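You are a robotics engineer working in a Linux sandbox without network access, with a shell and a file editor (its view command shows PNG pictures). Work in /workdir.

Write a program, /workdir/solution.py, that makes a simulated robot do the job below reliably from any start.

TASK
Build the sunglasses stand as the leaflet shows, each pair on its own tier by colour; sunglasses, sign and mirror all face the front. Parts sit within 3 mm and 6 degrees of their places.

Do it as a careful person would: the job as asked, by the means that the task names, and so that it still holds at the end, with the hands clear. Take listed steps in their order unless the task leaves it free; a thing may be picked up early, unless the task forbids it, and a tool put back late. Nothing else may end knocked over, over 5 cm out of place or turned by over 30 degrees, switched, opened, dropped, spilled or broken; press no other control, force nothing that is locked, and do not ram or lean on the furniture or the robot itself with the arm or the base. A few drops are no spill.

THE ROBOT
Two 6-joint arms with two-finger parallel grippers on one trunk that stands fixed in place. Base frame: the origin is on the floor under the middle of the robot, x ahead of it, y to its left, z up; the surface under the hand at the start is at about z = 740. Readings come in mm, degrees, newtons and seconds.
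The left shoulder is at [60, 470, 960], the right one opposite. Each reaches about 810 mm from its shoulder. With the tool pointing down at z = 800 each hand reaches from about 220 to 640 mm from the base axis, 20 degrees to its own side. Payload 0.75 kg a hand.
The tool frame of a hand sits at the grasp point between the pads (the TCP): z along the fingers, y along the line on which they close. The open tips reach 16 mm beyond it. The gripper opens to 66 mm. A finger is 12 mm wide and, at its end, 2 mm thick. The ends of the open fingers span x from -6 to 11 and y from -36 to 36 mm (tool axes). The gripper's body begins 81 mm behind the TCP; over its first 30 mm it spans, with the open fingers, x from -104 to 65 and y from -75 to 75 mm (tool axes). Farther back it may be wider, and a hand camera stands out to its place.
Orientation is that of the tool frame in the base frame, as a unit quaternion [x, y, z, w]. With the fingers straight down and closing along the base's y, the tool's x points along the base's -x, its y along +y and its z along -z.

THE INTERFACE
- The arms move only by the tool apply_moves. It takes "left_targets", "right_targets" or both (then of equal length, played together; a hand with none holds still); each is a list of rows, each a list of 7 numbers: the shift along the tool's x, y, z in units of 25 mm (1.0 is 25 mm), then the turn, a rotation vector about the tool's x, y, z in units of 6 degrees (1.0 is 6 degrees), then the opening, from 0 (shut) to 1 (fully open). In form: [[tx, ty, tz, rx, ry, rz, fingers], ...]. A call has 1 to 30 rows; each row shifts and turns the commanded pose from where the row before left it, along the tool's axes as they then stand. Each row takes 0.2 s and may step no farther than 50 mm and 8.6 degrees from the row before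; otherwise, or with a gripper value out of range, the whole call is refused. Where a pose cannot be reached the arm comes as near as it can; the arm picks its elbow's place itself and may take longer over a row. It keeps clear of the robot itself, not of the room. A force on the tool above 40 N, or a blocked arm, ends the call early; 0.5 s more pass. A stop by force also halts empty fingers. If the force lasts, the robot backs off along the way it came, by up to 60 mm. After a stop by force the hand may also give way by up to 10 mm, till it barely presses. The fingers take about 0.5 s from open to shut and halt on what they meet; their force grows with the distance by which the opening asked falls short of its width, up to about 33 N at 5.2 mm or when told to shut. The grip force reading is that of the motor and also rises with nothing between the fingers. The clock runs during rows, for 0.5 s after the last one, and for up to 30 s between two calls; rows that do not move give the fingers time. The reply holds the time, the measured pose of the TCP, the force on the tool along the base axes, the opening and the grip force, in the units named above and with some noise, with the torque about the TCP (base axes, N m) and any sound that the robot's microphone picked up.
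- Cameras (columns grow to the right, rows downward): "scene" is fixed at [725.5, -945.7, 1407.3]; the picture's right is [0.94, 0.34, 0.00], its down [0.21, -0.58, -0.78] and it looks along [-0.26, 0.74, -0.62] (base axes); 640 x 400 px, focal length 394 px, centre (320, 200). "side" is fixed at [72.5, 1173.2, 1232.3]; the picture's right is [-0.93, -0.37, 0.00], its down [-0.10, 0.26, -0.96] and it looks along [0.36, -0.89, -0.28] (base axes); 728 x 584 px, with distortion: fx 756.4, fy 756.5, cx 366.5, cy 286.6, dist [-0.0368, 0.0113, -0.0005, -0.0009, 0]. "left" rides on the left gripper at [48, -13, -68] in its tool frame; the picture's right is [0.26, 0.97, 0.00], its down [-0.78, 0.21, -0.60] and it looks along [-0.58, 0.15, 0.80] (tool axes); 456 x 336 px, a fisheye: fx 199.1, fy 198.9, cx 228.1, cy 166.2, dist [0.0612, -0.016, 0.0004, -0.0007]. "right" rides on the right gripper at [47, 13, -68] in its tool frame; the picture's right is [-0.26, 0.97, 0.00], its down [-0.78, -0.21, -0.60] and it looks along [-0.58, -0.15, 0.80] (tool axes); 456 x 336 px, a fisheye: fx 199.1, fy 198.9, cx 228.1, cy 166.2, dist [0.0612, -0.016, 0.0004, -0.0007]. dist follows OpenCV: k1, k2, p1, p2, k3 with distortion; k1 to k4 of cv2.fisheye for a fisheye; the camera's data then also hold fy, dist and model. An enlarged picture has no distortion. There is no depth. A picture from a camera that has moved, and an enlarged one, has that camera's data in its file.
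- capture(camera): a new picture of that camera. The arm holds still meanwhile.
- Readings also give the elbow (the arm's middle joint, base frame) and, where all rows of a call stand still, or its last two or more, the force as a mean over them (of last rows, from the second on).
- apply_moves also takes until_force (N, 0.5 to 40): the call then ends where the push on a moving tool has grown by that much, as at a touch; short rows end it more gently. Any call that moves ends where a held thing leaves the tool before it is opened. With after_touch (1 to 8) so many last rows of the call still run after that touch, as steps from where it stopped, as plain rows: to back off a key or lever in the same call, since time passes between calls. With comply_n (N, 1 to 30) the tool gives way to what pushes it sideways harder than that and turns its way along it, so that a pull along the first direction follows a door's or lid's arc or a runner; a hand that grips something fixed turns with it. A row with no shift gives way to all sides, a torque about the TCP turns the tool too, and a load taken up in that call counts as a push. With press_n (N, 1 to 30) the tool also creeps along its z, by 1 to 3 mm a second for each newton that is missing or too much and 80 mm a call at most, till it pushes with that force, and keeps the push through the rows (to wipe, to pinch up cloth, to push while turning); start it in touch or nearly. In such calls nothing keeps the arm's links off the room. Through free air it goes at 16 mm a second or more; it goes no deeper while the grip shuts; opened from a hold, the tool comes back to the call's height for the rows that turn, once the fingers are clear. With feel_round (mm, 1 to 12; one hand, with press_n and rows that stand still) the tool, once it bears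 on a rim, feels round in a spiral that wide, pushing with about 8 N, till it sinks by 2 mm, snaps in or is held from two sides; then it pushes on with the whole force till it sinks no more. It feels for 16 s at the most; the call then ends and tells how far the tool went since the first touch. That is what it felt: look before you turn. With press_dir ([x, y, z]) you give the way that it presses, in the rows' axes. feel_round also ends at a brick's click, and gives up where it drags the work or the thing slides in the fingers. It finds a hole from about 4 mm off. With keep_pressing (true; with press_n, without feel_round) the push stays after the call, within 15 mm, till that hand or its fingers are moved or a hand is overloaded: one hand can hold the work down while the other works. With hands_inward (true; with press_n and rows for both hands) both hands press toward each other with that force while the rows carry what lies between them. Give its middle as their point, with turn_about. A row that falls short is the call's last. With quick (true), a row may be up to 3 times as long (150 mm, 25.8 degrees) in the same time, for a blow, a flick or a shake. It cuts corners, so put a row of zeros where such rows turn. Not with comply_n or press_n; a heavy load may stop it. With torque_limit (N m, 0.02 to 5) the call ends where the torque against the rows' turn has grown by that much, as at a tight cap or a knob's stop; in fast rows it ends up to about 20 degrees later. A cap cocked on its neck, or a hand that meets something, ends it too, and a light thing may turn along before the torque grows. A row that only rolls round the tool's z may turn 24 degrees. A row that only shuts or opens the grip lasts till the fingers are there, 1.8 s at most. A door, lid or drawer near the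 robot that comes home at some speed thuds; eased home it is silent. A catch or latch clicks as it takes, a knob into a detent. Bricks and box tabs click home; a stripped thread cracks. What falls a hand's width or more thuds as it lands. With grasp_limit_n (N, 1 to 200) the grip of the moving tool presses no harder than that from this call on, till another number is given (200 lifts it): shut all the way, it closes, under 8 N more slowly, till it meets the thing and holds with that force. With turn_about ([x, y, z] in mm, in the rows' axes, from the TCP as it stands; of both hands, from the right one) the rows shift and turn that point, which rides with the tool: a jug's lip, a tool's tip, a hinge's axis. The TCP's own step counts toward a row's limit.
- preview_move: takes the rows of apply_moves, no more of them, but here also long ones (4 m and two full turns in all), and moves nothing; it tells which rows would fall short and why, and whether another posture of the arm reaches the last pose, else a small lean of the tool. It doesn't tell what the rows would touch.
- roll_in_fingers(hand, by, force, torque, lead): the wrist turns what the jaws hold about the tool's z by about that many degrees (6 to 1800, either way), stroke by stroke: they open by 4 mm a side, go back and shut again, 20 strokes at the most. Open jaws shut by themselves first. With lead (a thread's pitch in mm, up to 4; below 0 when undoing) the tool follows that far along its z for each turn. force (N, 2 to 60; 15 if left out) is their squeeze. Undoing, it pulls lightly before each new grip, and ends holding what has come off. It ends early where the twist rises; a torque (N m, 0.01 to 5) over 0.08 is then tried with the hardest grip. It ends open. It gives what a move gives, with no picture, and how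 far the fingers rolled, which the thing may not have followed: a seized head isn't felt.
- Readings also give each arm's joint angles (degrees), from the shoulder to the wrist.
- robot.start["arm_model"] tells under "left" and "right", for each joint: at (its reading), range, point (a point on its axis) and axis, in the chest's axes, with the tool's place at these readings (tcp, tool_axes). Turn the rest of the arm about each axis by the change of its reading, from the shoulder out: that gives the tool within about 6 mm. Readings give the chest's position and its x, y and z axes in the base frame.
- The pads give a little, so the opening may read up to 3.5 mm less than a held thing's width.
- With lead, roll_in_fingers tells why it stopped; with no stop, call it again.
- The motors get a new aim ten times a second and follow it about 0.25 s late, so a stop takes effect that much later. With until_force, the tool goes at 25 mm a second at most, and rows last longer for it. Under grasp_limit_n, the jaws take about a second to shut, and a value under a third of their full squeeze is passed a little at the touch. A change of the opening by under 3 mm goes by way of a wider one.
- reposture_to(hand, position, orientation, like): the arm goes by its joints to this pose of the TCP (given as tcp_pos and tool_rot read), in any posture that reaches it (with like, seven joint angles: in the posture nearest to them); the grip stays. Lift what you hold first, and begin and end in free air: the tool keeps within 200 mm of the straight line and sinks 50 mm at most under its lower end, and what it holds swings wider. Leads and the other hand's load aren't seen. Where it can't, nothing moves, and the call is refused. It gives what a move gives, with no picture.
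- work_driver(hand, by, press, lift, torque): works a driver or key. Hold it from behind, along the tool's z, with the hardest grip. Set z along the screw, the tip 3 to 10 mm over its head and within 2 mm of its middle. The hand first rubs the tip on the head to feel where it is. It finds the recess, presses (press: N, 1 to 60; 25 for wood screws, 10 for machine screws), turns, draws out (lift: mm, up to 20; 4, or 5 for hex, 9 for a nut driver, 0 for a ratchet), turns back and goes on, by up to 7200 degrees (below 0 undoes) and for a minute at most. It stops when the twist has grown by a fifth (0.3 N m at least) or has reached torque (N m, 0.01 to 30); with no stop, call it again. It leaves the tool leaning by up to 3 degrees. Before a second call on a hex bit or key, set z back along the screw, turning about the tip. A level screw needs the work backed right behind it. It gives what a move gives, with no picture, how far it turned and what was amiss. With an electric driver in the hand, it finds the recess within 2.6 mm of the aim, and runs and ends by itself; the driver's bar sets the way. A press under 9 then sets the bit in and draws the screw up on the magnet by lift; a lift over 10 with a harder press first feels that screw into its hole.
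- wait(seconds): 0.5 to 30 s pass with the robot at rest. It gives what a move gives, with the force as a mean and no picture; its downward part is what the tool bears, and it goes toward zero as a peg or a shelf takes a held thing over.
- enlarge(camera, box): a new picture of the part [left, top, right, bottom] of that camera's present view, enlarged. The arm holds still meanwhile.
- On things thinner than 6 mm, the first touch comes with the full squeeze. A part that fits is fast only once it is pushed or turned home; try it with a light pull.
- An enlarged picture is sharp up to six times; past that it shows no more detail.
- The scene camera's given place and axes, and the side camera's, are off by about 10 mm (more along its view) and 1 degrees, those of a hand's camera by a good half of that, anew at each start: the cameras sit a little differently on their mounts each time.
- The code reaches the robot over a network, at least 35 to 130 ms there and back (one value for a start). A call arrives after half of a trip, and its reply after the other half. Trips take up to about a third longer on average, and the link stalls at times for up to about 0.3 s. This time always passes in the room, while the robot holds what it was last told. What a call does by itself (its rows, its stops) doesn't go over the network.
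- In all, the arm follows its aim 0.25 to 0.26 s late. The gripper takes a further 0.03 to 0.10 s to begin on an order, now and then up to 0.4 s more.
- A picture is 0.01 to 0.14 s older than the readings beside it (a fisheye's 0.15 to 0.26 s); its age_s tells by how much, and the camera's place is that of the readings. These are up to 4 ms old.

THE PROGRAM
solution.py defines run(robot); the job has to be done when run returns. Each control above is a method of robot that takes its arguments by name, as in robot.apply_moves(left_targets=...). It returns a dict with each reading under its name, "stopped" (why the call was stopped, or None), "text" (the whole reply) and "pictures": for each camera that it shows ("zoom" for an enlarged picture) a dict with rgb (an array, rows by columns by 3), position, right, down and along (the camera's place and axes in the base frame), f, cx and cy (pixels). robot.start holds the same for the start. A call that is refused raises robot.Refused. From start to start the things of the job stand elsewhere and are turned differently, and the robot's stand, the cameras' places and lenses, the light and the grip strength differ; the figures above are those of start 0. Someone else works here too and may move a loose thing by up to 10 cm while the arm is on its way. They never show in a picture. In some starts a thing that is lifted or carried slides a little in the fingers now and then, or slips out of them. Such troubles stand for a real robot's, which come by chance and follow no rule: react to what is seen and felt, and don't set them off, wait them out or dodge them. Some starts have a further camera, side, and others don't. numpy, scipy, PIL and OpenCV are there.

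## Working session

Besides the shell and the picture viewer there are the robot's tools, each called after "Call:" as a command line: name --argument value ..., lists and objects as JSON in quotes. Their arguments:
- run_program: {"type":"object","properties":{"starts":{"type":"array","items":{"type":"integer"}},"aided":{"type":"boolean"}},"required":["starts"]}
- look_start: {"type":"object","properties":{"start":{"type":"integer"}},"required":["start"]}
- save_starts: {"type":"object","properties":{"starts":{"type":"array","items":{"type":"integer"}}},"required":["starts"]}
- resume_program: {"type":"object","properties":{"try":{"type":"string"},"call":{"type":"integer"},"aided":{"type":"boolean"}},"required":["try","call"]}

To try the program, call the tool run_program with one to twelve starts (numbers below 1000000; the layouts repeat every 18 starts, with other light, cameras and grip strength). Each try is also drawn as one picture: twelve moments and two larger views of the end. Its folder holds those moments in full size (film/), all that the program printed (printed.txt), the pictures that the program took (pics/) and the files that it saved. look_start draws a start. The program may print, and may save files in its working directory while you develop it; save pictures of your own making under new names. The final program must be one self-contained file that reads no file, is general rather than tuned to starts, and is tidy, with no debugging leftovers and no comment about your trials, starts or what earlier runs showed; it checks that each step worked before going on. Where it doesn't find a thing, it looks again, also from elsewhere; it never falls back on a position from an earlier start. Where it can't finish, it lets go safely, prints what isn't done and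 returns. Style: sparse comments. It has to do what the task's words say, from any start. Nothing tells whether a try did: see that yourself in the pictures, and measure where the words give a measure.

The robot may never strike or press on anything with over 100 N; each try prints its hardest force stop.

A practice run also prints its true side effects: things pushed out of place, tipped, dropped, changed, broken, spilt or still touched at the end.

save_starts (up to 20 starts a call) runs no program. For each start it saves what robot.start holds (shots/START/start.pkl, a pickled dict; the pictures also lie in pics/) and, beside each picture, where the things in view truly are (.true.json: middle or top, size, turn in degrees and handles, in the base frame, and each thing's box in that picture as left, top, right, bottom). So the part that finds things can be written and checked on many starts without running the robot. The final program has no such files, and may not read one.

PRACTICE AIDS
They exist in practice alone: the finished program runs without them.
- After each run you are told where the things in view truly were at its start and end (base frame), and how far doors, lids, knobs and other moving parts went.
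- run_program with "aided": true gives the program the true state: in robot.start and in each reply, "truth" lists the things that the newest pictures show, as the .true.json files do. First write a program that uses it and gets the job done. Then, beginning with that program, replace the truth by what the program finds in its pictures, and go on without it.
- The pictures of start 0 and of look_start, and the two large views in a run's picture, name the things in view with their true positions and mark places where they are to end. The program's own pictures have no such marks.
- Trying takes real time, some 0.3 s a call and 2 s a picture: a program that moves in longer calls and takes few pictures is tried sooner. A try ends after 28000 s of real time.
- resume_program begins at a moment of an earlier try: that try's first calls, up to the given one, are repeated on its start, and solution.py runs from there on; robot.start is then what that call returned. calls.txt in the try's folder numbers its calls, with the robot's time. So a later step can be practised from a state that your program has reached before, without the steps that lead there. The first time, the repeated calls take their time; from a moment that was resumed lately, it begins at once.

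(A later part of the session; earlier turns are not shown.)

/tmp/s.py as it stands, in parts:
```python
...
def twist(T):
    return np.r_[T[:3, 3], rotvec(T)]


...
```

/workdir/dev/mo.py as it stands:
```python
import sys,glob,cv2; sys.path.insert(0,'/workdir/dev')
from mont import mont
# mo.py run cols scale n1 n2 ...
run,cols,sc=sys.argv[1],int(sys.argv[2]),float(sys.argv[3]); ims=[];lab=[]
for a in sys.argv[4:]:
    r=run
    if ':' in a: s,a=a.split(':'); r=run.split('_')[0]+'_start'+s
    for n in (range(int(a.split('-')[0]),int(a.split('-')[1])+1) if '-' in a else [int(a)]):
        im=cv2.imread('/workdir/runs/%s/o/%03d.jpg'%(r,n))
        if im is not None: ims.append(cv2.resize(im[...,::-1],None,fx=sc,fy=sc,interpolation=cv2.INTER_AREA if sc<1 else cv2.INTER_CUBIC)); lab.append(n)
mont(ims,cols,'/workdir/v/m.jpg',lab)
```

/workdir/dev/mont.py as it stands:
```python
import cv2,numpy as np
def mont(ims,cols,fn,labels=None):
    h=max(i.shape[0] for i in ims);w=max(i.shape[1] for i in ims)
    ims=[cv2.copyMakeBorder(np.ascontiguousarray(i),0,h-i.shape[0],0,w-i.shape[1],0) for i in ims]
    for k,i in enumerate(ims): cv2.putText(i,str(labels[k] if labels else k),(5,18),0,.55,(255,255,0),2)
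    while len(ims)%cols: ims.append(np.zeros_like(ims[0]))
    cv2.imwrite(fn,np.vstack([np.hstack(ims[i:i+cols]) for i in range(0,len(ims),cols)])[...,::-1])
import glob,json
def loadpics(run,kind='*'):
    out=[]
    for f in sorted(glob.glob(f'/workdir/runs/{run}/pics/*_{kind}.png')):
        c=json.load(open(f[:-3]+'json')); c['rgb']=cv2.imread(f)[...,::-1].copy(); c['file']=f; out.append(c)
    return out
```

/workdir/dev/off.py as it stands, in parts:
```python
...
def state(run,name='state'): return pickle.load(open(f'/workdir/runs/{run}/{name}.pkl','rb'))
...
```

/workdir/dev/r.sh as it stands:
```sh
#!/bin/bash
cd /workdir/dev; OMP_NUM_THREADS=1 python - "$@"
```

Call:
run_program --starts '[236,237,238,239,240,241,242,243,244,245,246,247]'

```text
start 236: the program ran to its end; ended at 1128 s after 742 calls; force stops 0; side effects: none; picture: runs/041_start236/film.png
truly, at the start (base frame, mm): stand plinth middle [575.0, 32.0, 777.0], turned -87.0 degrees; tier beam middle [355.0, -136.0, 752.0], turned -88.0 degrees; grooved bar middle [422.0, -77.0, 747.0], turned 8.0 degrees; temple bar middle [424.0, -443.0, 748.0], turned 143.0 degrees; show sunglasses middle [351.0, 404.0, 762.0], turned -92.0 degrees; stand post middle [343.0, -11.0, 786.0], turned -112.0 degrees; tier beam middle [458.0, -213.0, 752.0], turned -88.0 degrees; grooved bar middle [681.0, -124.0, 747.0], turned 33.0 degrees; temple bar middle [549.0, -373.0, 748.0], turned -99.0 degrees; show sunglasses middle [377.0, 245.0, 761.0], turned -110.0 degrees; stand post middle [576.0, -182.0, 786.0], turned 165.0 degrees; tier beam middle [345.0, -270.0, 752.0], turned -86.0 degrees; grooved bar middle [710.0, -244.0, 747.0], turned -112.0 degrees; temple bar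 middle [715.0, -426.0, 748.0], turned -38.0 degrees; show sunglasses middle [521.0, 191.0, 763.0], turned -65.0 degrees; stand post middle [516.0, -125.0, 786.0], turned 3.0 degrees
truly, at the end (base frame, mm): stand plinth middle [366.0, -14.0, 777.0], turned -97.0 degrees; tier beam middle [392.0, -16.0, 944.0], turned -97.0 degrees; grooved bar middle [328.0, -8.0, 795.0], turned 83.0 degrees; temple bar middle [456.0, -25.0, 874.0], turned 82.0 degrees; show sunglasses middle [328.0, -8.0, 820.0], turned -97.0 degrees; stand post middle [392.0, -16.0, 846.0], turned 83.0 degrees; tier beam middle [392.0, -16.0, 788.0], turned -97.0 degrees; grooved bar middle [328.0, -7.0, 951.0], turned 83.0 degrees; temple bar middle [456.0, -24.0, 796.0], turned -97.0 degrees; show sunglasses middle [327.0, -8.0, 897.0], turned -96.0 degrees; stand post middle [392.0, -16.0, 1002.0], turned -97.0 degrees; tier beam middle [392.0, -16.0, 866.0], turned 82.0 degrees; grooved bar middle [328.0, -7.0, 873.0], turned -97.0 degrees; temple bar middle [456.0, -24.0, 952.0], turned 83.0 degrees; show sunglasses middle [328.0, -8.0, 977.0], turned -96.0 degrees; stand post middle [392.0, -16.0, 924.0], turned -97.0 degrees
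Setback: the right arm was stopped on its way
Setback: the beam is not where it was
Setback: the left arm was stopped

start 237: the program ran to its end; ended at 1032 s after 645 calls; force stops 0; side effects: none; picture: runs/041_start237/film.png
truly, at the start (base frame, mm): stand plinth middle [459.0, -16.0, 777.0], turned 180.0 degrees; tier beam middle [396.0, -148.0, 752.0], turned -82.0 degrees; grooved bar middle [627.0, -50.0, 747.0], turned 169.0 degrees; temple bar middle [500.0, -380.0, 748.0], turned -90.0 degrees; show sunglasses middle [378.0, 393.0, 762.0], turned -109.0 degrees; stand post middle [358.0, -73.0, 786.0], turned 174.0 degrees; tier beam middle [351.0, -256.0, 752.0], turned -102.0 degrees; grooved bar middle [611.0, -187.0, 747.0], turned -175.0 degrees; temple bar middle [557.0, -356.0, 748.0], turned -81.0 degrees; show sunglasses middle [286.0, 226.0, 761.0], turned -98.0 degrees; stand post middle [331.0, 33.0, 786.0], turned -171.0 degrees; tier beam middle [378.0, -432.0, 752.0], turned -46.0 degrees; grooved bar middle [679.0, -264.0, 747.0], turned 18.0 degrees; temple bar middle [712.0, -411.0, 748.0], turned -64.0 degrees; show sunglasses middle [444.0, 180.0, 763.0], turned -107.0 degrees; stand post middle [285.0, -65.0, 786.0], turned 30.0 degrees
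truly, at the end (base frame, mm): stand plinth middle [326.0, 28.0, 777.0], turned 178.0 degrees; tier beam middle [326.0, 1.0, 866.0], turned 178.0 degrees; grooved bar middle [328.0, 66.0, 951.0], turned 179.0 degrees; temple bar middle [324.0, -63.0, 796.0], turned -2.0 degrees; show sunglasses middle [326.0, 67.0, 820.0], turned 179.0 degrees; stand post middle [326.0, 2.0, 924.0], turned -2.0 degrees; tier beam middle [326.0, 1.0, 944.0], turned 179.0 degrees; grooved bar middle [328.0, 67.0, 795.0], turned 178.0 degrees; temple bar middle [325.0, -63.0, 874.0], turned 178.0 degrees; show sunglasses middle [330.0, 67.0, 897.0], turned 179.0 degrees; stand post middle [326.0, 2.0, 846.0], turned 178.0 degrees; tier beam middle [326.0, 2.0, 788.0], turned 178.0 degrees; grooved bar middle [328.0, 66.0, 873.0], turned -1.0 degrees; temple bar middle [325.0, -64.0, 952.0], turned 178.0 degrees; show sunglasses middle [326.0, 66.0, 977.0], turned 179.0 degrees; stand post middle [326.0, 2.0, 1002.0], turned 178.0 degrees

start 238: the program ran to its end; ended at 944 s after 619 calls; force stops 0; side effects: none; picture: runs/041_start238/film.png
truly, at the start (base frame, mm): stand plinth middle [375.0, -9.0, 777.0], turned 8.0 degrees; tier beam middle [387.0, -160.0, 752.0], turned -88.0 degrees; grooved bar middle [640.0, -299.0, 747.0], turned -172.0 degrees; temple bar middle [478.0, -367.0, 748.0], turned -96.0 degrees; show sunglasses middle [334.0, 369.0, 762.0], turned -70.0 degrees; stand post middle [643.0, -19.0, 786.0], turned -37.0 degrees; tier beam middle [361.0, -215.0, 752.0], turned -92.0 degrees; grooved bar middle [562.0, -137.0, 747.0], turned -100.0 degrees; temple bar middle [539.0, -361.0, 748.0], turned -93.0 degrees; show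 sunglasses middle [263.0, 210.0, 761.0], turned -91.0 degrees; stand post middle [499.0, -14.0, 786.0], turned 167.0 degrees; tier beam middle [357.0, -282.0, 752.0], turned -105.0 degrees; grooved bar middle [678.0, -448.0, 747.0], turned -144.0 degrees; temple bar middle [668.0, -163.0, 748.0], turned 75.0 degrees; show sunglasses middle [442.0, 168.0, 763.0], turned -62.0 degrees; stand post middle [302.0, -363.0, 786.0], turned -68.0 degrees
truly, at the end (base frame, mm): stand plinth middle [326.0, 0.0, 777.0], turned 7.0 degrees; tier beam middle [324.0, 27.0, 866.0], turned -173.0 degrees; grooved bar middle [330.0, -38.0, 951.0], turned -173.0 degrees; temple bar middle [316.0, 90.0, 796.0], turned 7.0 degrees; show sunglasses middle [333.0, -38.0, 820.0], turned 7.0 degrees; stand post middle [324.0, 26.0, 1002.0], turned 7.0 degrees; tier beam middle [323.0, 26.0, 944.0], turned -173.0 degrees; grooved bar middle [331.0, -38.0, 795.0], turned -173.0 degrees; temple bar middle [316.0, 91.0, 874.0], turned -173.0 degrees; show sunglasses middle [332.0, -36.0, 897.0], turned 7.0 degrees; stand post middle [323.0, 26.0, 924.0], turned -173.0 degrees; tier beam middle [324.0, 26.0, 788.0], turned 7.0 degrees; grooved bar middle [332.0, -38.0, 873.0], turned 7.0 degrees; temple bar middle [316.0, 90.0, 952.0], turned 6.0 degrees; show sunglasses middle [330.0, -38.0, 977.0], turned 7.0 degrees; stand post middle [324.0, 26.0, 846.0], turned 7.0 degrees

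start 239: the program ran to its end; ended at 967 s after 615 calls; force stops 0; side effects: none; picture: runs/041_start239/film.png
truly, at the start (base frame, mm): stand plinth middle [452.0, -144.0, 777.0], turned -87.0 degrees; tier beam middle [361.0, -264.0, 752.0], turned -91.0 degrees; grooved bar middle [406.0, -506.0, 747.0], turned 164.0 degrees; temple bar middle [498.0, -359.0, 748.0], turned 81.0 degrees; show sunglasses middle [301.0, 279.0, 762.0], turned -112.0 degrees; stand post middle [399.0, 79.0, 786.0], turned 148.0 degrees; tier beam middle [362.0, -313.0, 752.0], turned -90.0 degrees; grooved bar middle [630.0, -65.0, 747.0], turned -27.0 degrees; temple bar middle [700.0, -233.0, 748.0], turned 110.0 degrees; show sunglasses middle [314.0, 106.0, 761.0], turned -93.0 degrees; stand post middle [349.0, -20.0, 786.0], turned 127.0 degrees; tier beam middle [361.0, -391.0, 752.0], turned -98.0 degrees; grooved bar middle [573.0, -402.0, 747.0], turned 106.0 degrees; temple bar middle [756.0, -525.0, 748.0], turned -71.0 degrees; show sunglasses middle [548.0, 73.0, 763.0], turned -110.0 degrees; stand post middle [292.0, -211.0, 786.0], turned 94.0 degrees
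truly, at the end (base frame, mm): stand plinth middle [341.0, -78.0, 777.0], turned -89.0 degrees; tier beam middle [368.0, -78.0, 944.0], turned -89.0 degrees; grooved bar middle [303.0, -78.0, 873.0], turned 91.0 degrees; temple bar middle [432.0, -76.0, 796.0], turned -89.0 degrees; show sunglasses middle [303.0, -79.0, 820.0], turned -89.0 degrees; stand post middle [368.0, -78.0, 1002.0], turned 91.0 degrees; tier beam middle [368.0, -78.0, 866.0], turned -89.0 degrees; grooved bar middle [303.0, -79.0, 951.0], turned -89.0 degrees; temple bar middle [433.0, -77.0, 952.0], turned 91.0 degrees; show sunglasses middle [304.0, -79.0, 897.0], turned -89.0 degrees; stand post middle [368.0, -77.0, 846.0], turned -89.0 degrees; tier beam middle [367.0, -77.0, 788.0], turned 91.0 degrees; grooved bar middle [303.0, -79.0, 795.0], turned -89.0 degrees; temple bar middle [433.0, -77.0, 874.0], turned 91.0 degrees; show sunglasses middle [303.0, -79.0, 977.0], turned -89.0 degrees; stand post middle [368.0, -78.0, 924.0], turned 91.0 degrees
Setback: the temple bar has slid in the fingers

start 240: the program ran to its end; ended at 1092 s after 673 calls; force stops 0; side effects: none; picture: runs/041_start240/film.png
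truly, at the start (base frame, mm): stand plinth middle [466.0, -90.0, 777.0], turned -1.0 degrees; tier beam middle [411.0, -246.0, 752.0], turned -91.0 degrees; grooved bar middle [582.0, -186.0, 747.0], turned -89.0 degrees; temple bar middle [715.0, -421.0, 748.0], turned 10.0 degrees; show sunglasses middle [346.0, 261.0, 762.0], turned -113.0 degrees; stand post middle [605.0, 79.0, 786.0], turned -52.0 degrees; tier beam middle [726.0, -235.0, 752.0], turned 1.0 degrees; grooved bar middle [491.0, -472.0, 747.0], turned 106.0 degrees; temple bar middle [581.0, -475.0, 748.0], turned -82.0 degrees; show sunglasses middle [368.0, 54.0, 761.0], turned -80.0 degrees; stand post middle [334.0, -66.0, 786.0], turned -79.0 degrees; tier beam middle [349.0, -471.0, 752.0], turned -176.0 degrees; grooved bar middle [644.0, -300.0, 747.0], turned -96.0 degrees; temple bar middle [703.0, -526.0, 748.0], turned 26.0 degrees; show sunglasses middle [505.0, 133.0, 763.0], turned -124.0 degrees; stand post middle [325.0, -186.0, 786.0], turned 43.0 degrees
truly, at the end (base frame, mm): stand plinth middle [337.0, -19.0, 777.0], turned -2.0 degrees; tier beam middle [339.0, 7.0, 788.0], turned -2.0 degrees; grooved bar middle [336.0, -58.0, 873.0], turned 177.0 degrees; temple bar middle [341.0, 71.0, 952.0], turned 178.0 degrees; show sunglasses middle [336.0, -58.0, 820.0], turned -2.0 degrees; stand post middle [339.0, 6.0, 1002.0], turned -2.0 degrees; tier beam middle [338.0, 6.0, 944.0], turned -2.0 degrees; grooved bar middle [336.0, -58.0, 795.0], turned -2.0 degrees; temple bar middle [341.0, 71.0, 796.0], turned -2.0 degrees; show sunglasses middle [335.0, -56.0, 897.0], turned -3.0 degrees; stand post middle [338.0, 6.0, 846.0], turned 178.0 degrees; tier beam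 middle [339.0, 6.0, 866.0], turned -2.0 degrees; grooved bar middle [336.0, -58.0, 951.0], turned 178.0 degrees; temple bar middle [341.0, 71.0, 874.0], turned -2.0 degrees; show sunglasses middle [337.0, -58.0, 977.0], turned -2.0 degrees; stand post middle [339.0, 6.0, 924.0], turned -2.0 degrees
Setback: the temple bar has gone

start 241: the program ran to its end; ended at 1246 s after 765 calls; force stops 0; side effects: none; picture: runs/041_start241/film.png
truly, at the start (base frame, mm): stand plinth middle [631.0, -99.0, 777.0], turned 0.0 degrees; tier beam middle [372.0, -220.0, 752.0], turned 117.0 degrees; grooved bar middle [505.0, -247.0, 747.0], turned -95.0 degrees; temple bar middle [474.0, -511.0, 748.0], turned -86.0 degrees; show sunglasses middle [316.0, 268.0, 762.0], turned -91.0 degrees; stand post middle [386.0, -18.0, 786.0], turned -110.0 degrees; tier beam middle [373.0, -322.0, 752.0], turned -91.0 degrees; grooved bar middle [680.0, -246.0, 747.0], turned 167.0 degrees; temple bar middle [545.0, -482.0, 748.0], turned -84.0 degrees; show sunglasses middle [290.0, 37.0, 761.0], turned -95.0 degrees; stand post middle [315.0, -115.0, 786.0], turned -159.0 degrees; tier beam middle [371.0, -382.0, 752.0], turned -100.0 degrees; grooved bar middle [732.0, -401.0, 747.0], turned 123.0 degrees; temple bar middle [593.0, -470.0, 748.0], turned -90.0 degrees; show sunglasses middle [441.0, 94.0, 763.0], turned -78.0 degrees; stand post middle [518.0, -110.0, 786.0], turned -57.0 degrees
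truly, at the end (base frame, mm): stand plinth middle [329.0, -38.0, 777.0], turned -2.0 degrees; tier beam middle [331.0, -11.0, 944.0], turned -2.0 degrees; grooved bar middle [326.0, -76.0, 795.0], turned 177.0 degrees; temple bar middle [334.0, 54.0, 796.0], turned 176.0 degrees; show sunglasses middle [327.0, -76.0, 820.0], turned -3.0 degrees; stand post middle [330.0, -11.0, 846.0], turned 178.0 degrees; tier beam middle [331.0, -11.0, 866.0], turned -2.0 degrees; grooved bar middle [329.0, -76.0, 873.0], turned 177.0 degrees; temple bar middle [333.0, 54.0, 874.0], turned -2.0 degrees; show sunglasses middle [329.0, -76.0, 897.0], turned -3.0 degrees; stand post middle [331.0, -11.0, 1002.0], turned 178.0 degrees; tier beam middle [330.0, -11.0, 788.0], turned 177.0 degrees; grooved bar middle [328.0, -76.0, 951.0], turned 177.0 degrees; temple bar middle [334.0, 54.0, 952.0], turned 178.0 degrees; show sunglasses middle [328.0, -76.0, 977.0], turned -3.0 degrees; stand post middle [331.0, -11.0, 924.0], turned 178.0 degrees
Setback: the stand is not where it was

start 242: the program ran to its end; ended at 1232 s after 792 calls; force stops 0; side effects: none; picture: runs/041_start242/film.png
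truly, at the start (base frame, mm): stand plinth middle [494.0, -95.0, 777.0], turned -176.0 degrees; tier beam middle [362.0, -255.0, 752.0], turned -90.0 degrees; grooved bar middle [319.0, -543.0, 747.0], turned 175.0 degrees; temple bar middle [453.0, -523.0, 748.0], turned 86.0 degrees; show sunglasses middle [334.0, 280.0, 762.0], turned -87.0 degrees; stand post middle [525.0, 82.0, 786.0], turned 18.0 degrees; tier beam middle [343.0, -309.0, 752.0], turned 92.0 degrees; grooved bar middle [339.0, -169.0, 747.0], turned -8.0 degrees; temple bar middle [551.0, -475.0, 748.0], turned -120.0 degrees; show sunglasses middle [290.0, 56.0, 761.0], turned -80.0 degrees; stand post middle [356.0, 51.0, 786.0], turned -37.0 degrees; tier beam middle [367.0, -373.0, 752.0], turned -84.0 degrees; grooved bar middle [648.0, -117.0, 747.0], turned 142.0 degrees; temple bar middle [719.0, -310.0, 748.0], turned 79.0 degrees; show sunglasses middle [482.0, 100.0, 763.0], turned -86.0 degrees; stand post middle [315.0, -448.0, 786.0], turned -160.0 degrees
truly, at the end (base frame, mm): stand plinth middle [484.0, -85.0, 777.0], turned -178.0 degrees; tier beam middle [485.0, -112.0, 866.0], turned 1.0 degrees; grooved bar middle [482.0, -46.0, 795.0], turned 2.0 degrees; temple bar middle [486.0, -176.0, 874.0], turned -179.0 degrees; show sunglasses middle [483.0, -47.0, 820.0], turned -178.0 degrees; stand post middle [485.0, -111.0, 1002.0], turned 1.0 degrees; tier beam middle [485.0, -112.0, 944.0], turned 1.0 degrees; grooved bar middle [484.0, -47.0, 951.0], turned 0.0 degrees; temple bar middle [487.0, -176.0, 796.0], turned 1.0 degrees; show sunglasses middle [484.0, -48.0, 897.0], turned -179.0 degrees; stand post middle [485.0, -111.0, 924.0], turned 1.0 degrees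; tier beam middle [485.0, -112.0, 788.0], turned 2.0 degrees; grooved bar middle [484.0, -46.0, 873.0], turned -179.0 degrees; temple bar middle [487.0, -176.0, 952.0], turned -179.0 degrees; show sunglasses middle [485.0, -46.0, 977.0], turned -180.0 degrees; stand post middle [485.0, -112.0, 846.0], turned -178.0 degrees
Setback: the plinth is not where it was

start 243: the program ran to its end; ended at 1228 s after 711 calls; force stops 0; side effects: none; picture: runs/041_start243/film.png
truly, at the start (base frame, mm): stand plinth middle [577.0, 121.0, 777.0], turned -5.0 degrees; tier beam middle [353.0, -58.0, 752.0], turned -92.0 degrees; grooved bar middle [432.0, 80.0, 747.0], turned 1.0 degrees; temple bar middle [433.0, -279.0, 748.0], turned 123.0 degrees; show sunglasses middle [298.0, 454.0, 762.0], turned -87.0 degrees; stand post middle [404.0, 168.0, 786.0], turned -15.0 degrees; tier beam middle [366.0, -119.0, 752.0], turned -93.0 degrees; grooved bar middle [535.0, -68.0, 747.0], turned -57.0 degrees; temple bar middle [538.0, -395.0, 748.0], turned -2.0 degrees; show sunglasses middle [289.0, 288.0, 761.0], turned -101.0 degrees; stand post middle [607.0, 331.0, 786.0], turned 134.0 degrees; tier beam middle [362.0, -171.0, 752.0], turned -90.0 degrees; grooved bar middle [619.0, -71.0, 747.0], turned 90.0 degrees; temple bar middle [698.0, -133.0, 748.0], turned -114.0 degrees; show sunglasses middle [444.0, 289.0, 763.0], turned -89.0 degrees; stand post middle [318.0, 22.0, 786.0], turned -161.0 degrees
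truly, at the end (base frame, mm): stand plinth middle [578.0, 121.0, 777.0], turned -5.0 degrees; tier beam middle [580.0, 147.0, 788.0], turned 175.0 degrees; grooved bar middle [574.0, 83.0, 795.0], turned -5.0 degrees; temple bar middle [586.0, 211.0, 874.0], turned -4.0 degrees; show sunglasses middle [575.0, 84.0, 820.0], turned -5.0 degrees; stand post middle [580.0, 146.0, 846.0], turned 175.0 degrees; tier beam middle [580.0, 146.0, 866.0], turned -5.0 degrees; grooved bar middle [575.0, 82.0, 873.0], turned -5.0 degrees; temple bar middle [585.0, 211.0, 796.0], turned 176.0 degrees; show sunglasses middle [576.0, 83.0, 897.0], turned -5.0 degrees; stand post middle [580.0, 147.0, 924.0], turned 175.0 degrees; tier beam middle [580.0, 147.0, 944.0], turned -5.0 degrees; grooved bar middle [575.0, 83.0, 951.0], turned 175.0 degrees; temple bar middle [586.0, 212.0, 952.0], turned -5.0 degrees; show sunglasses middle [575.0, 82.0, 977.0], turned -5.0 degrees; stand post middle [581.0, 146.0, 1002.0], turned -5.0 degrees
Setback: the beam has gone
Setback: the left arm was stopped

start 244: the program ran to its end; ended at 1191 s after 758 calls; force stops 0; side effects: none; picture: runs/041_start244/film.png
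truly, at the start (base frame, mm): stand plinth middle [446.0, -86.0, 777.0], turned 87.0 degrees; tier beam middle [322.0, -506.0, 752.0], turned 133.0 degrees; grooved bar middle [617.0, 12.0, 747.0], turned -88.0 degrees; temple bar middle [449.0, -490.0, 748.0], turned -79.0 degrees; show sunglasses middle [459.0, 312.0, 762.0], turned -119.0 degrees; stand post middle [519.0, 113.0, 786.0], turned 148.0 degrees; tier beam middle [354.0, -302.0, 752.0], turned -93.0 degrees; grooved bar middle [378.0, -217.0, 747.0], turned -151.0 degrees; temple bar middle [522.0, -430.0, 748.0], turned -99.0 degrees; show sunglasses middle [307.0, 133.0, 761.0], turned -98.0 degrees; stand post middle [609.0, -156.0, 786.0], turned 87.0 degrees; tier beam middle [344.0, -360.0, 752.0], turned -82.0 degrees; grooved bar middle [535.0, -242.0, 747.0], turned 57.0 degrees; temple bar middle [733.0, -438.0, 748.0], turned 72.0 degrees; show sunglasses middle [446.0, 115.0, 763.0], turned -98.0 degrees; stand post middle [300.0, -138.0, 786.0], turned -74.0 degrees
truly, at the end (base frame, mm): stand plinth middle [369.0, 125.0, 777.0], turned 82.0 degrees; tier beam middle [344.0, 129.0, 944.0], turned 82.0 degrees; grooved bar middle [408.0, 120.0, 951.0], turned -98.0 degrees; temple bar middle [280.0, 137.0, 874.0], turned -98.0 degrees; show sunglasses middle [407.0, 121.0, 820.0], turned 83.0 degrees; stand post middle [343.0, 128.0, 846.0], turned -97.0 degrees; tier beam middle [344.0, 128.0, 866.0], turned -98.0 degrees; grooved bar middle [407.0, 120.0, 795.0], turned 82.0 degrees; temple bar middle [279.0, 136.0, 796.0], turned -98.0 degrees; show sunglasses middle [408.0, 118.0, 897.0], turned 82.0 degrees; stand post middle [343.0, 129.0, 1002.0], turned 82.0 degrees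; tier beam middle [343.0, 128.0, 788.0], turned -97.0 degrees; grooved bar middle [408.0, 119.0, 873.0], turned 82.0 degrees; temple bar middle [279.0, 138.0, 952.0], turned 82.0 degrees; show sunglasses middle [408.0, 120.0, 977.0], turned 82.0 degrees; stand post middle [344.0, 128.0, 924.0], turned -98.0 degrees
Setback: the right arm was stopped
Setback: the right arm was stopped
Setback: the plinth is not where it was
Setback: the beam does not go in

start 245: the program ran to its end; ended at 1142 s after 689 calls; force stops 0; side effects: none; picture: runs/041_start245/film.png
truly, at the start (base frame, mm): stand plinth middle [499.0, 5.0, 777.0], turned -5.0 degrees; tier beam middle [347.0, -132.0, 752.0], turned 95.0 degrees; grooved bar middle [507.0, -197.0, 747.0], turned -83.0 degrees; temple bar middle [666.0, -130.0, 748.0], turned 54.0 degrees; show sunglasses middle [358.0, 385.0, 762.0], turned -103.0 degrees; stand post middle [352.0, 82.0, 786.0], turned 33.0 degrees; tier beam middle [371.0, -212.0, 752.0], turned -90.0 degrees; grooved bar middle [740.0, -292.0, 747.0], turned -159.0 degrees; temple bar middle [533.0, -406.0, 748.0], turned -98.0 degrees; show sunglasses middle [344.0, 205.0, 761.0], turned -109.0 degrees; stand post middle [382.0, 14.0, 786.0], turned -33.0 degrees; tier beam middle [357.0, -265.0, 752.0], turned -92.0 degrees; grooved bar middle [329.0, -371.0, 747.0], turned 29.0 degrees; temple bar middle [750.0, -377.0, 748.0], turned -3.0 degrees; show sunglasses middle [499.0, 196.0, 763.0], turned -90.0 degrees; stand post middle [284.0, 45.0, 786.0], turned -11.0 degrees
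truly, at the end (base frame, mm): stand plinth middle [353.0, -17.0, 777.0], turned -3.0 degrees; tier beam middle [354.0, 9.0, 788.0], turned -3.0 degrees; grooved bar middle [352.0, -55.0, 795.0], turned 177.0 degrees; temple bar middle [357.0, 75.0, 952.0], turned 179.0 degrees; show sunglasses middle [352.0, -54.0, 820.0], turned -2.0 degrees; stand post middle [354.0, 10.0, 1002.0], turned 178.0 degrees; tier beam middle [354.0, 10.0, 866.0], turned 178.0 degrees; grooved bar middle [352.0, -55.0, 951.0], turned 177.0 degrees; temple bar middle [357.0, 74.0, 796.0], turned 177.0 degrees; show sunglasses middle [352.0, -54.0, 897.0], turned -3.0 degrees; stand post middle [354.0, 9.0, 846.0], turned 177.0 degrees; tier beam middle [354.0, 10.0, 944.0], turned 178.0 degrees; grooved bar middle [352.0, -55.0, 873.0], turned -2.0 degrees; temple bar middle [357.0, 74.0, 874.0], turned -2.0 degrees; show sunglasses middle [353.0, -55.0, 977.0], turned -3.0 degrees; stand post middle [354.0, 9.0, 924.0], turned -2.0 degrees
Setback: the right arm was stopped

start 246: the program ran to its end; ended at 1139 s after 674 calls; force stops 0; side effects: none; picture: runs/041_start246/film.png
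truly, at the start (base frame, mm): stand plinth middle [438.0, 26.0, 777.0], turned 86.0 degrees; tier beam middle [400.0, -105.0, 752.0], turned -109.0 degrees; grooved bar middle [557.0, -194.0, 747.0], turned 118.0 degrees; temple bar middle [485.0, -370.0, 748.0], turned -90.0 degrees; show sunglasses middle [299.0, 370.0, 762.0], turned -118.0 degrees; stand post middle [393.0, 344.0, 786.0], turned 103.0 degrees; tier beam middle [364.0, -203.0, 752.0], turned -80.0 degrees; grooved bar middle [689.0, -271.0, 747.0], turned -149.0 degrees; temple bar middle [549.0, -370.0, 748.0], turned -88.0 degrees; show sunglasses middle [303.0, 149.0, 761.0], turned -83.0 degrees; stand post middle [578.0, -76.0, 786.0], turned -132.0 degrees; tier beam middle [343.0, -377.0, 752.0], turned 168.0 degrees; grooved bar middle [600.0, 65.0, 747.0], turned 46.0 degrees; temple bar middle [657.0, -406.0, 748.0], turned -45.0 degrees; show sunglasses middle [449.0, 186.0, 763.0], turned -90.0 degrees; stand post middle [281.0, -66.0, 786.0], turned 25.0 degrees
truly, at the end (base frame, mm): stand plinth middle [352.0, 58.0, 777.0], turned 88.0 degrees; tier beam middle [327.0, 60.0, 788.0], turned -92.0 degrees; grooved bar middle [391.0, 57.0, 795.0], turned 88.0 degrees; temple bar middle [262.0, 63.0, 874.0], turned -93.0 degrees; show sunglasses middle [391.0, 58.0, 820.0], turned 88.0 degrees; stand post middle [327.0, 60.0, 846.0], turned 88.0 degrees; tier beam middle [326.0, 60.0, 944.0], turned 87.0 degrees; grooved bar middle [391.0, 56.0, 873.0], turned -92.0 degrees; temple bar middle [262.0, 63.0, 796.0], turned -92.0 degrees; show sunglasses middle [393.0, 53.0, 897.0], turned 88.0 degrees; stand post middle [326.0, 60.0, 1002.0], turned -93.0 degrees; tier beam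 middle [326.0, 60.0, 866.0], turned -93.0 degrees; grooved bar middle [391.0, 57.0, 951.0], turned -93.0 degrees; temple bar middle [261.0, 64.0, 952.0], turned 87.0 degrees; show sunglasses middle [391.0, 57.0, 977.0], turned 88.0 degrees; stand post middle [326.0, 60.0, 924.0], turned -93.0 degrees
Setback: the teal sunglasses does not show in the hand
Setback: the teal sunglasses does not show in the hand
Setback: the teal sunglasses does not show in the hand
Not done: the teal sunglasses do not lie right. Still to fit: nothing.

start 247: the program ran to its end; ended at 1032 s after 641 calls; force stops 0; side effects: none; picture: runs/041_start247/film.png
truly, at the start (base frame, mm): stand plinth middle [494.0, -28.0, 777.0], turned -2.0 degrees; tier beam middle [362.0, -163.0, 752.0], turned -86.0 degrees; grooved bar middle [688.0, -167.0, 747.0], turned -4.0 degrees; temple bar middle [468.0, -372.0, 748.0], turned -81.0 degrees; show sunglasses middle [359.0, 379.0, 762.0], turned -94.0 degrees; stand post middle [348.0, 187.0, 786.0], turned -98.0 degrees; tier beam middle [358.0, -234.0, 752.0], turned -86.0 degrees; grooved bar middle [412.0, -381.0, 747.0], turned -86.0 degrees; temple bar middle [543.0, -406.0, 748.0], turned -89.0 degrees; show sunglasses middle [281.0, 193.0, 761.0], turned -102.0 degrees; stand post middle [637.0, -60.0, 786.0], turned 47.0 degrees; tier beam middle [324.0, -364.0, 752.0], turned 151.0 degrees; grooved bar middle [518.0, -211.0, 747.0], turned -97.0 degrees; temple bar middle [709.0, -346.0, 748.0], turned 177.0 degrees; show sunglasses middle [460.0, 150.0, 763.0], turned -81.0 degrees; stand post middle [337.0, 1.0, 786.0], turned 174.0 degrees
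truly, at the end (base frame, mm): stand plinth middle [328.0, -20.0, 777.0], turned -5.0 degrees; tier beam middle [330.0, 7.0, 944.0], turned 175.0 degrees; grooved bar middle [325.0, -58.0, 951.0], turned -5.0 degrees; temple bar middle [336.0, 72.0, 952.0], turned 175.0 degrees; show sunglasses middle [326.0, -57.0, 820.0], turned -5.0 degrees; stand post middle [330.0, 6.0, 846.0], turned -5.0 degrees; tier beam middle [331.0, 6.0, 788.0], turned -5.0 degrees; grooved bar middle [324.0, -58.0, 873.0], turned 175.0 degrees; temple bar middle [336.0, 71.0, 796.0], turned 175.0 degrees; show sunglasses middle [325.0, -57.0, 897.0], turned -4.0 degrees; stand post middle [330.0, 7.0, 1002.0], turned -5.0 degrees; tier beam middle [330.0, 7.0, 866.0], turned 175.0 degrees; grooved bar middle [326.0, -58.0, 795.0], turned 175.0 degrees; temple bar middle [335.0, 71.0, 874.0], turned 175.0 degrees; show sunglasses middle [325.0, -58.0, 977.0], turned -5.0 degrees; stand post middle [330.0, 7.0, 924.0], turned 175.0 degrees
Setback: the temple bar does not show in the hand
Setback: the beam does not show in the hand
```

```bash
cd /workdir; grep -n "teal sunglasses\|INSPECT\|RESEAT\|folds\|TROUBLE\| lay \|INHAND" runs/041_start246/log.txt | cut -c1-200; echo; grep -h -B3 -A2 "STOP" runs/041_start2{36,43,44,45}/log.txt | cut -c1-260
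```

```text
41: 130   folds [1.5 0. ] 0.49 0.38 -> 0.49 0.38
65: 177 GRASP teal sunglasses left 82 [296.6 151.2 740. ] tilt 0.0 skew 0 at [ 3.5  0.  29. ]
72: 191 PARK teal sunglasses [581.  476.7] 28 -2.0 553.0
186: 343   folds [0 0] 0.46 0.38 -> 0.46 0.38
204: 360   lay [ 0.5  0.   1.  -0.1 -0.1 -0.1] [0. 0.]
306: 480 CHECKPOINT 335 teal sunglasses
307: 480 GRASP teal sunglasses left 27 [584.7 478.  740.2] tilt -0.0 skew 0 at [ 3.5  0.  29. ]
308: 486   folds [0.9 0.7] 0.56 0.36 -> 0.60 0.46
310: 488   folds [0.6 2.7] 0.49 0.37 -> 0.49 0.37
316: 497   wider teal sunglasses [ 2.   2.7 -3.6  3.7 -2.2 -0.1] 0.49 362
330: 512   lay [ 0.1 -0.4  1.7 -0.2  1.   0. ] [0. 0.]
333: 515   RESULT teal sunglasses True 0.59 0.59 [-0.4 -1.   0.6 -0.6  0.1 -0.1]
462: 694   lay [-0.  -0.2  2.4 -0.1 -0.4  0. ] [0. 0.]
539: 832 INSPECT pink sunglasses 2 [ 0.6 -0.4  0.2 -0.1 -0.1 -0.1]
542: 843 INSPECT teal sunglasses 2 [-4.3  0.7  0.8 -0.2 -0.3  1.1]
543: 843 RESEAT teal sunglasses 60.880570355477566
544: 843 GRASP teal sunglasses right 404 [384.   52.9 876.2] tilt 54.0 skew 0 at [-36.5   0.   38. ]
550: 858 INHAND teal sunglasses [0. 0.] [] 5.3
552: 864 TROUBLE the teal sunglasses does not show in the hand 
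556: 873 INSPECT pink sunglasses 2 [ 0.5 -0.4  0.3 -0.2  0.1 -0.1]
559: 885 INSPECT teal sunglasses 2 [-4.5  0.   1.  -0.3  0.   1.2]
560: 885 RESEAT teal sunglasses 61.20873955169267
561: 885 GRASP teal sunglasses right 404 [385.3  52.6 876. ] tilt 54.0 skew 0 at [-36.5   0.   38. ]
567: 900 INHAND teal sunglasses [0. 0.] [] 4.8
569: 906 TROUBLE the teal sunglasses does not show in the hand 
573: 915 INSPECT pink sunglasses 2 [ 0.4 -0.3  0.4 -0.2  0.1 -0.1]
576: 926 INSPECT teal sunglasses 2 [-4.1 -1.1  1.1 -0.2  0.1  1.5]
577: 926 RESEAT teal sunglasses 64.27575982760082
578: 926 GRASP teal sunglasses right 404 [386.7  52.8 876. ] tilt 54.0 skew 0 at [-36.5   0.   38. ]
584: 941 INHAND teal sunglasses [0. 0.] [] 5.3
586: 947 TROUBLE the teal sunglasses does not show in the hand 
590: 956 INSPECT pink sunglasses 2 [ 0.3 -0.3  0.5 -0.2  0.2 -0. ]
593: 967 INSPECT teal sunglasses 2 [-3.  -2.7  1.1 -0.2  0.1  1.1]
596: 979 INSPECT yellow sunglasses 2 [ 1.  -0.2  0.6 -0.2 -0.   0.4]

 295 L41 r beam[0.55 0.42 0.97 n343 s0.5] !beam[0.00 0.00 0.00 n0 s0.0] beam[0.52 0.50 0.79 n54 s1.2]
 295   held [-1.2  0.   0.5 -0.4 -0.8  0. ]
 297   REPLY stopped in row 11 (right hand): the held thing left the tool; the commanded pose is now the measured one | right joints allow a turn about the tool's z of: [250.0, -90.0] stopped in row 11 (right hand): the held thing left the tool; the commanded 
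 297 STOP stopped in row 11 (right hand): the held thing left the tool; the commanded pose is now the measured one []
 297 TROUBLE the right arm was stopped on its way 
 297   forget beam [ 450.9 -170.   803.8]
--
 629   width 5.3 6
 629 DRAW teal sunglasses [-7.5 13.   0. ] 77.26432371139526 14.999999999999998
 632   REPLY stopped in row 6 (left hand): the held thing left the tool; the commanded pose is now the measured one | left joints allow a turn about the tool's z of: [270.0, -70.0] stopped in row 6 (left hand): the held thing left the tool; the commanded pose 
 632 STOP stopped in row 6 (left hand): the held thing left the tool; the commanded pose is now the measured one []
 632 TROUBLE the left arm was stopped 
 632   forget teal sunglasses [376.5 256.4 787.8]
--
 526   at grip [-0.4  1.4  1.1]
 527   width 23.5 24
 528   REPLY stopped in row 6 (left hand): the held thing left the tool; the commanded pose is now the measured one | left joints allow a turn about the tool's z of: [150.0, -190.0] stopped in row 6 (left hand): the held thing left the tool; the commanded pose
 528 STOP stopped in row 6 (left hand): the held thing left the tool; the commanded pose is now the measured one []
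 528 TROUBLE the left arm was stopped 
 528   forget grooved bar [536.1 -61.6 786.3]
--
 203   at grip [-0.4 -0.4  0.4]
 203   width 23.8 24
 207   carry T [-12.3 -18.8   1.5  -0.1   0.3  -2.6] [ -2.2 -15.5   3.2]
 209 STOP None ["right hand out of reach, approached as far as the arm can: row 8 (row 8: the arm would meet the robot's body; short by 5.0 mm and 0.0 degrees)"]
 209 TROUBLE the right arm was stopped 
 210 STOP None ["right hand out of reach, approached as far as the arm can: row 1 (row 1: the arm would meet the robot's body; short by 21.0 mm and 2.0 degrees)"]
 210 TROUBLE the right arm was stopped 
 230 SITE [348. 100.] 85.1916978631894 470.4372227993864
--
 814   at grip [-1.7  1.  -1.1]
 815   width 51.6 51.7
 816   REPLY stopped in row 6 (right hand): the held thing left the tool; the commanded pose is now the measured one | right joints allow a turn about the tool's z of: [110.0, -230.0] stopped in row 6 (right hand): the held thing left the tool; the commanded p
 816 STOP stopped in row 6 (right hand): the held thing left the tool; the commanded pose is now the measured one []
 816 TROUBLE the right arm was stopped 
 817   forget cap [ 449.1 -352.1  784.3]
```

```bash
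cd /workdir; sed -n '539,556p' runs/041_start246/log.txt | cut -c1-330; dev/r.sh <<'EOF'
from fake import *
S=state('041_start246')
for L in S['looks']:
    t=[(T,s) for k,T,h,b,s in L['parts'] if k=='teal sunglasses' and b]
    if t and t[0][1][1]>60:
        g=min([T for k,T,h,b,s in L['parts'] if k=='grooved bar' and b],key=lambda T:norm(T[:3,3]-t[0][0][:3,3]+10*Z))
        print(L['n'],L['arm'],[k for k,T,h,b,s in L['parts'] if h],twist(inv(g)@t[0][0])[:3],'%.2f %d'%t[0][1])
EOF
```

```text
 832 INSPECT pink sunglasses 2 [ 0.6 -0.4  0.2 -0.1 -0.1 -0.1]
 836 L152 r teal[0.52 0.52 0.63 n434 s1.1] gbar[0.52 0.43 0.74 n172 s1.1] post[0.72 0.63 0.96 n68 s0.7] beam[0.55 0.50 0.98 n84 s0.8] gbar[0.48 0.47 0.88 n278 s1.0] beam[0.65 0.51 0.82 n72 s1.7] post[0.84 0.68 0.98 n46 s0.5]
 843 L153 l teal[0.55 0.51 0.79 n500 s2.2] gbar[0.50 0.47 0.76 n154 s1.3] post[0.79 0.53 0.97 n60 s0.8] beam[0.53 0.29 0.98 n177 s1.6] gbar[0.44 0.24 0.78 n88 s1.3] beam[0.65 0.50 0.98 n119 s0.9] post[0.79 0.65 0.98 n71 s1.2]
 843 INSPECT teal sunglasses 2 [-4.3  0.7  0.8 -0.2 -0.3  1.1]
 843 RESEAT teal sunglasses 60.880570355477566
 843 GRASP teal sunglasses right 404 [384.   52.9 876.2] tilt 54.0 skew 0 at [-36.5   0.   38. ]
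 848 L154 r teal[0.58 0.50 0.92 n173 s1.6] gbar[0.60 0.45 0.72 n129 s1.0] post[0.70 0.55 0.87 n72 s0.7] beam[0.68 0.62 0.99 n170 s1.7] gbar[0.58 0.48 0.90 n150 s0.8] beam[0.76 0.67 0.96 n105 s1.2] post[0.60 0.50 0.92 n28 s0.1]
 851 L155 r teal[0.52 0.43 0.70 n112 s1.4] gbar[0.60 0.43 0.71 n108 s0.9] post[0.79 0.58 0.95 n36 s1.4] beam[0.59 0.52 0.97 n61 s1.4] gbar[0.47 0.42 0.87 n116 s0.9] beam[0.74 0.65 0.78 n95 s1.5] !post[0.00 0.00 0.00 n0 s0.0]
 852   at grip [-1.1 -1.4  0.8]
 854   width 5.3 6
 855 L156 r !teal[0.00 0.00 0.00 n0 s0.0] gbar[0.77 0.45 0.93 n44 s0.3] !post[0.79 0.50 0.95 n25 s1.2] beam[0.64 0.56 0.94 n85 s1.3] gbar[0.54 0.42 0.93 n110 s1.7] beam[0.73 0.62 0.88 n79 s0.6] !post[0.00 0.00 0.00 n0 s0.0]
 858 INHAND teal sunglasses [0. 0.] [] 5.3
 858 L157 r !teal[0.00 0.00 0.00 n0 s0.0]
 864 TROUBLE the teal sunglasses does not show in the hand 
 865 CHECKPOINT 607 review
 868 L158 r pink[0.59 0.58 0.85 n500 s0.5] gbar[0.49 0.42 0.89 n277 s0.9] post[0.79 0.69 0.99 n92 s0.5] beam[0.66 0.51 0.99 n115 s0.5] post[0.83 0.60 0.98 n31 s0.4] cap[0.76 0.57 0.98 n54 s0.6] teal[0.61 0.55 0.89 n167 s0.6]
 873 L159 l pink[0.55 0.51 0.75 n500 s1.3] gbar[0.51 0.49 0.79 n258 s1.4] post[0.82 0.50 0.98 n69 s0.5] beam[0.65 0.47 0.97 n79 s0.3] post[0.76 0.68 0.96 n70 s0.6] cap[0.64 0.53 0.98 n43 s0.5] teal[0.54 0.50 0.88 n257 s0.7]
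 873 INSPECT pink sunglasses 2 [ 0.5 -0.4  0.3 -0.2  0.1 -0.1]
95 left [] [-0.37 -0.95 10.63] 0.59 500
99 right ['post'] [-0.21 -0.99 10.64] 0.70 224
100 right ['post'] [-0.15 -0.94 10.65] 0.65 214
105 right ['beam'] [-0.27 -1.16 10.62] 0.76 338
106 right ['beam'] [-0.47 -0.38 10.59] 0.73 312
107 right [] [-0.39 -1.02 10.63] 0.71 410
112 right ['temple bar'] [-0.48 -1.19 10.6 ] 0.69 113
113 right [] [-0.68 -1.37 10.61] 0.69 181
122 left ['grooved bar'] [-0.67 -1.38 10.6 ] 0.53 211
123 left ['grooved bar'] [-3.4  -1.3  10.58] 0.66 91
124 left [] [-4.03  0.09 10.56] 0.70 155
128 left ['pink sunglasses'] [-2.73 -0.43 10.56] 0.35 275
129 left ['pink sunglasses'] [-2.92 -0.04 10.57] 0.46 300
130 left ['pink sunglasses'] [-2.92 -0.1  10.56] 0.49 298
131 left [] [-2.68 -0.25 10.53] 0.45 313
135 right ['post'] [-2.33 -0.04 10.42] 0.73 299
136 right ['post'] [-2.5   0.23 10.42] 0.63 133
137 right [] [-3.44  0.36 10.32] 0.59 124
150 right [] [-2.76  0.75 10.25] 0.75 91
151 left [] [-3.    0.5  10.44] 0.54 268
152 right [] [-2.78  1.61 10.35] 0.52 434
153 left [] [-4.32  0.7  10.8 ] 0.55 500
154 right [] [-4.24  1.02 10.75] 0.58 173
155 right [] [-3.72  1.24 10.72] 0.52 112
158 right [] [-3.18  0.18  9.99] 0.61 167
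159 left [] [-4.01  0.62 10.78] 0.54 257
160 right [] [-3.63  0.14 10.6 ] 0.60 465
161 left [] [-4.48  0.01 10.98] 0.55 500
162 right [] [-4.33  0.23 10.88] 0.55 184
163 right [] [-3.96  0.45 10.86] 0.53 111
166 right [] [-3.01 -0.83 10.36] 0.64 164
167 left [] [-3.69 -0.5  11.04] 0.57 265
168 right [] [-3.32 -1.08 10.75] 0.60 467
169 left [] [-4.13 -1.12 11.08] 0.55 500
170 right [] [-3.89 -1.38 11.  ] 0.53 184
171 right [] [-3.42 -1.23 10.98] 0.43 96
174 right [] [-1.9  -2.35 10.7 ] 0.65 160
175 left [] [-2.39 -2.15 11.18] 0.59 242
176 right [] [-2.   -2.14 10.64] 0.51 426
177 left [] [-2.96 -2.7  11.12] 0.53 500
```

```bash
cd /workdir; python dev/mo.py 041_start246 4 0.6 122 123 124 152 153 154 155 156 157 162 163 164; grep -n "" runs/041_start246/log.txt | sed -n '408,446p' | cut -c1-160
```

```text
408: 620   at grip [-2.4 -0.  -0.2]
409: 622   width 23.0 24
410: 626 L116 l gbar[0.51 0.49 0.97 n405 s1.1]
411: 626   held [-2.8 -0.   2.3  0.3 -0.1 -0. ]
412: 627 PARK grooved bar [371.7 269.3] 38 109.0 330.0
413: 633 L117 l gbar[0.60 0.58 0.95 n382 s0.4] !pink[0.00 0.00 0.00 n0 s0.0] !plinth[0.00 0.00 0.00 n0 s0.0] gbar[0.44 0.42 0.91 n70 s0.4] beam[0.65 0.50 0.86 n
414: 635   carry   [ 1.4  3.4 -1.6  0.8 -0.1 -0.1] [-3.5  0.9  2.3]
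415: 635   carry T [ 0.5  1.6  0.1  0.2 -0.  -0.2] [-3.2  1.7  3.8]
416: 637 L118 l gbar[0.71 0.58 0.95 n244 s0.4]
417: 639 GRASP grooved bar left 42 [369.9 270.4 740. ] tilt 0.0 skew 0 at [0. 0. 9.]
418: 642 L119 l gbar[0.78 0.64 0.91 n226 s0.4]
419: 645 L120 l gbar[0.62 0.60 0.95 n393 s1.4]
420: 645   at grip [-0.3  0.7 -0.1]
421: 646   width 23.2 24
422: 648   wider grooved bar [ 0.  -0.   0.  -0.2  0.   0. ] 0.64 313
423: 648 L121 l gbar[0.58 0.54 0.92 n362 s0.3]
424: 648   held [-0.1 -0.1 -0.4  0.3 -0.2  0.2]
425: 652 L122 l gbar[0.57 0.53 0.93 n365 s0.2] beam[0.40 0.33 0.94 n171 s1.5] post[0.53 0.42 0.75 n49 s0.6] !teal[0.53 0.45 0.25 n211 s3.1] gbar[0.51 0.49 0.69 
426: 654   carry   [-0.2  0.4  0.6 -0.   0.2 -0.3] [-7.5  8.8 -4. ]
427: 655   carry   [-0.6 -0.3  1.5 -0.   0.2 -0.1] [ 0.8 -1.3  3.2]
428: 657 L123 l gbar[0.58 0.54 0.94 n362 s0.2] beam[0.53 0.38 0.99 n166 s1.9] post[0.59 0.53 0.88 n118 s1.1] !gbar[0.00 0.00 0.00 n0 s0.0] teal[0.66 0.49 0.64 n
429: 657 CHECKPOINT 470 enter
430: 658   carry   [-0.1 -0.5  0.9 -0.1  0.3  0.2] [  8.2 -10.4   2.6]
431: 659   carry   [ 0.4 -0.4  1.7 -0.2  0.  -0. ] [ 1.1 -0.9  2.5]
432: 660   carry T [-0.3 -0.  -0.6  0.1  0.1 -0.1] [ 1.8 -2.2  1.5]
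433: 662   carry T [-0.6  0.7  0.6  0.1 -0.1 -0.2] [  8.9 -10.1   1.7]
434: 662   home 0.6
435: 663   tenon 1.06
436: 663   try 0 True [0. 0.] [ 0.3 -0.5]
437: 666 L124 l gbar[0.71 0.69 0.91 n319 s0.3] beam[0.57 0.43 0.99 n175 s1.1] post[0.59 0.55 0.86 n112 s0.8] !gbar[0.00 0.00 0.00 n0 s0.0] teal[0.70 0.55 0.89 n
438: 666   RESULT grooved bar True 0.71 0.55 [ 0.1 -0.3  0.5 -0.   0.1  0.6]
439: 667   tenon 1.61
440: 668 CHECKPOINT 480 pink sunglasses
441: 669 GRASP pink sunglasses left 27 [495.6 156.1 740. ] tilt -0.0 skew 0 at [ 3.5  0.  31. ]
442: 672 L125 l pink[0.51 0.40 0.94 n500 s2.3] holder[0.38 0.37 0.91 n143 s0.9] mirror[0.73 0.64 0.81 n58 s0.2]
443: 674 L126 l pink[0.51 0.41 0.81 n410 s1.1] holder[0.35 0.33 0.82 n109 s0.9]
444: 675   at grip [-2.1 -0.7 -2. ]
445: 675   at grip [ 0.3 -0.8 -0.5]
446: 676   width 5.2 6
```

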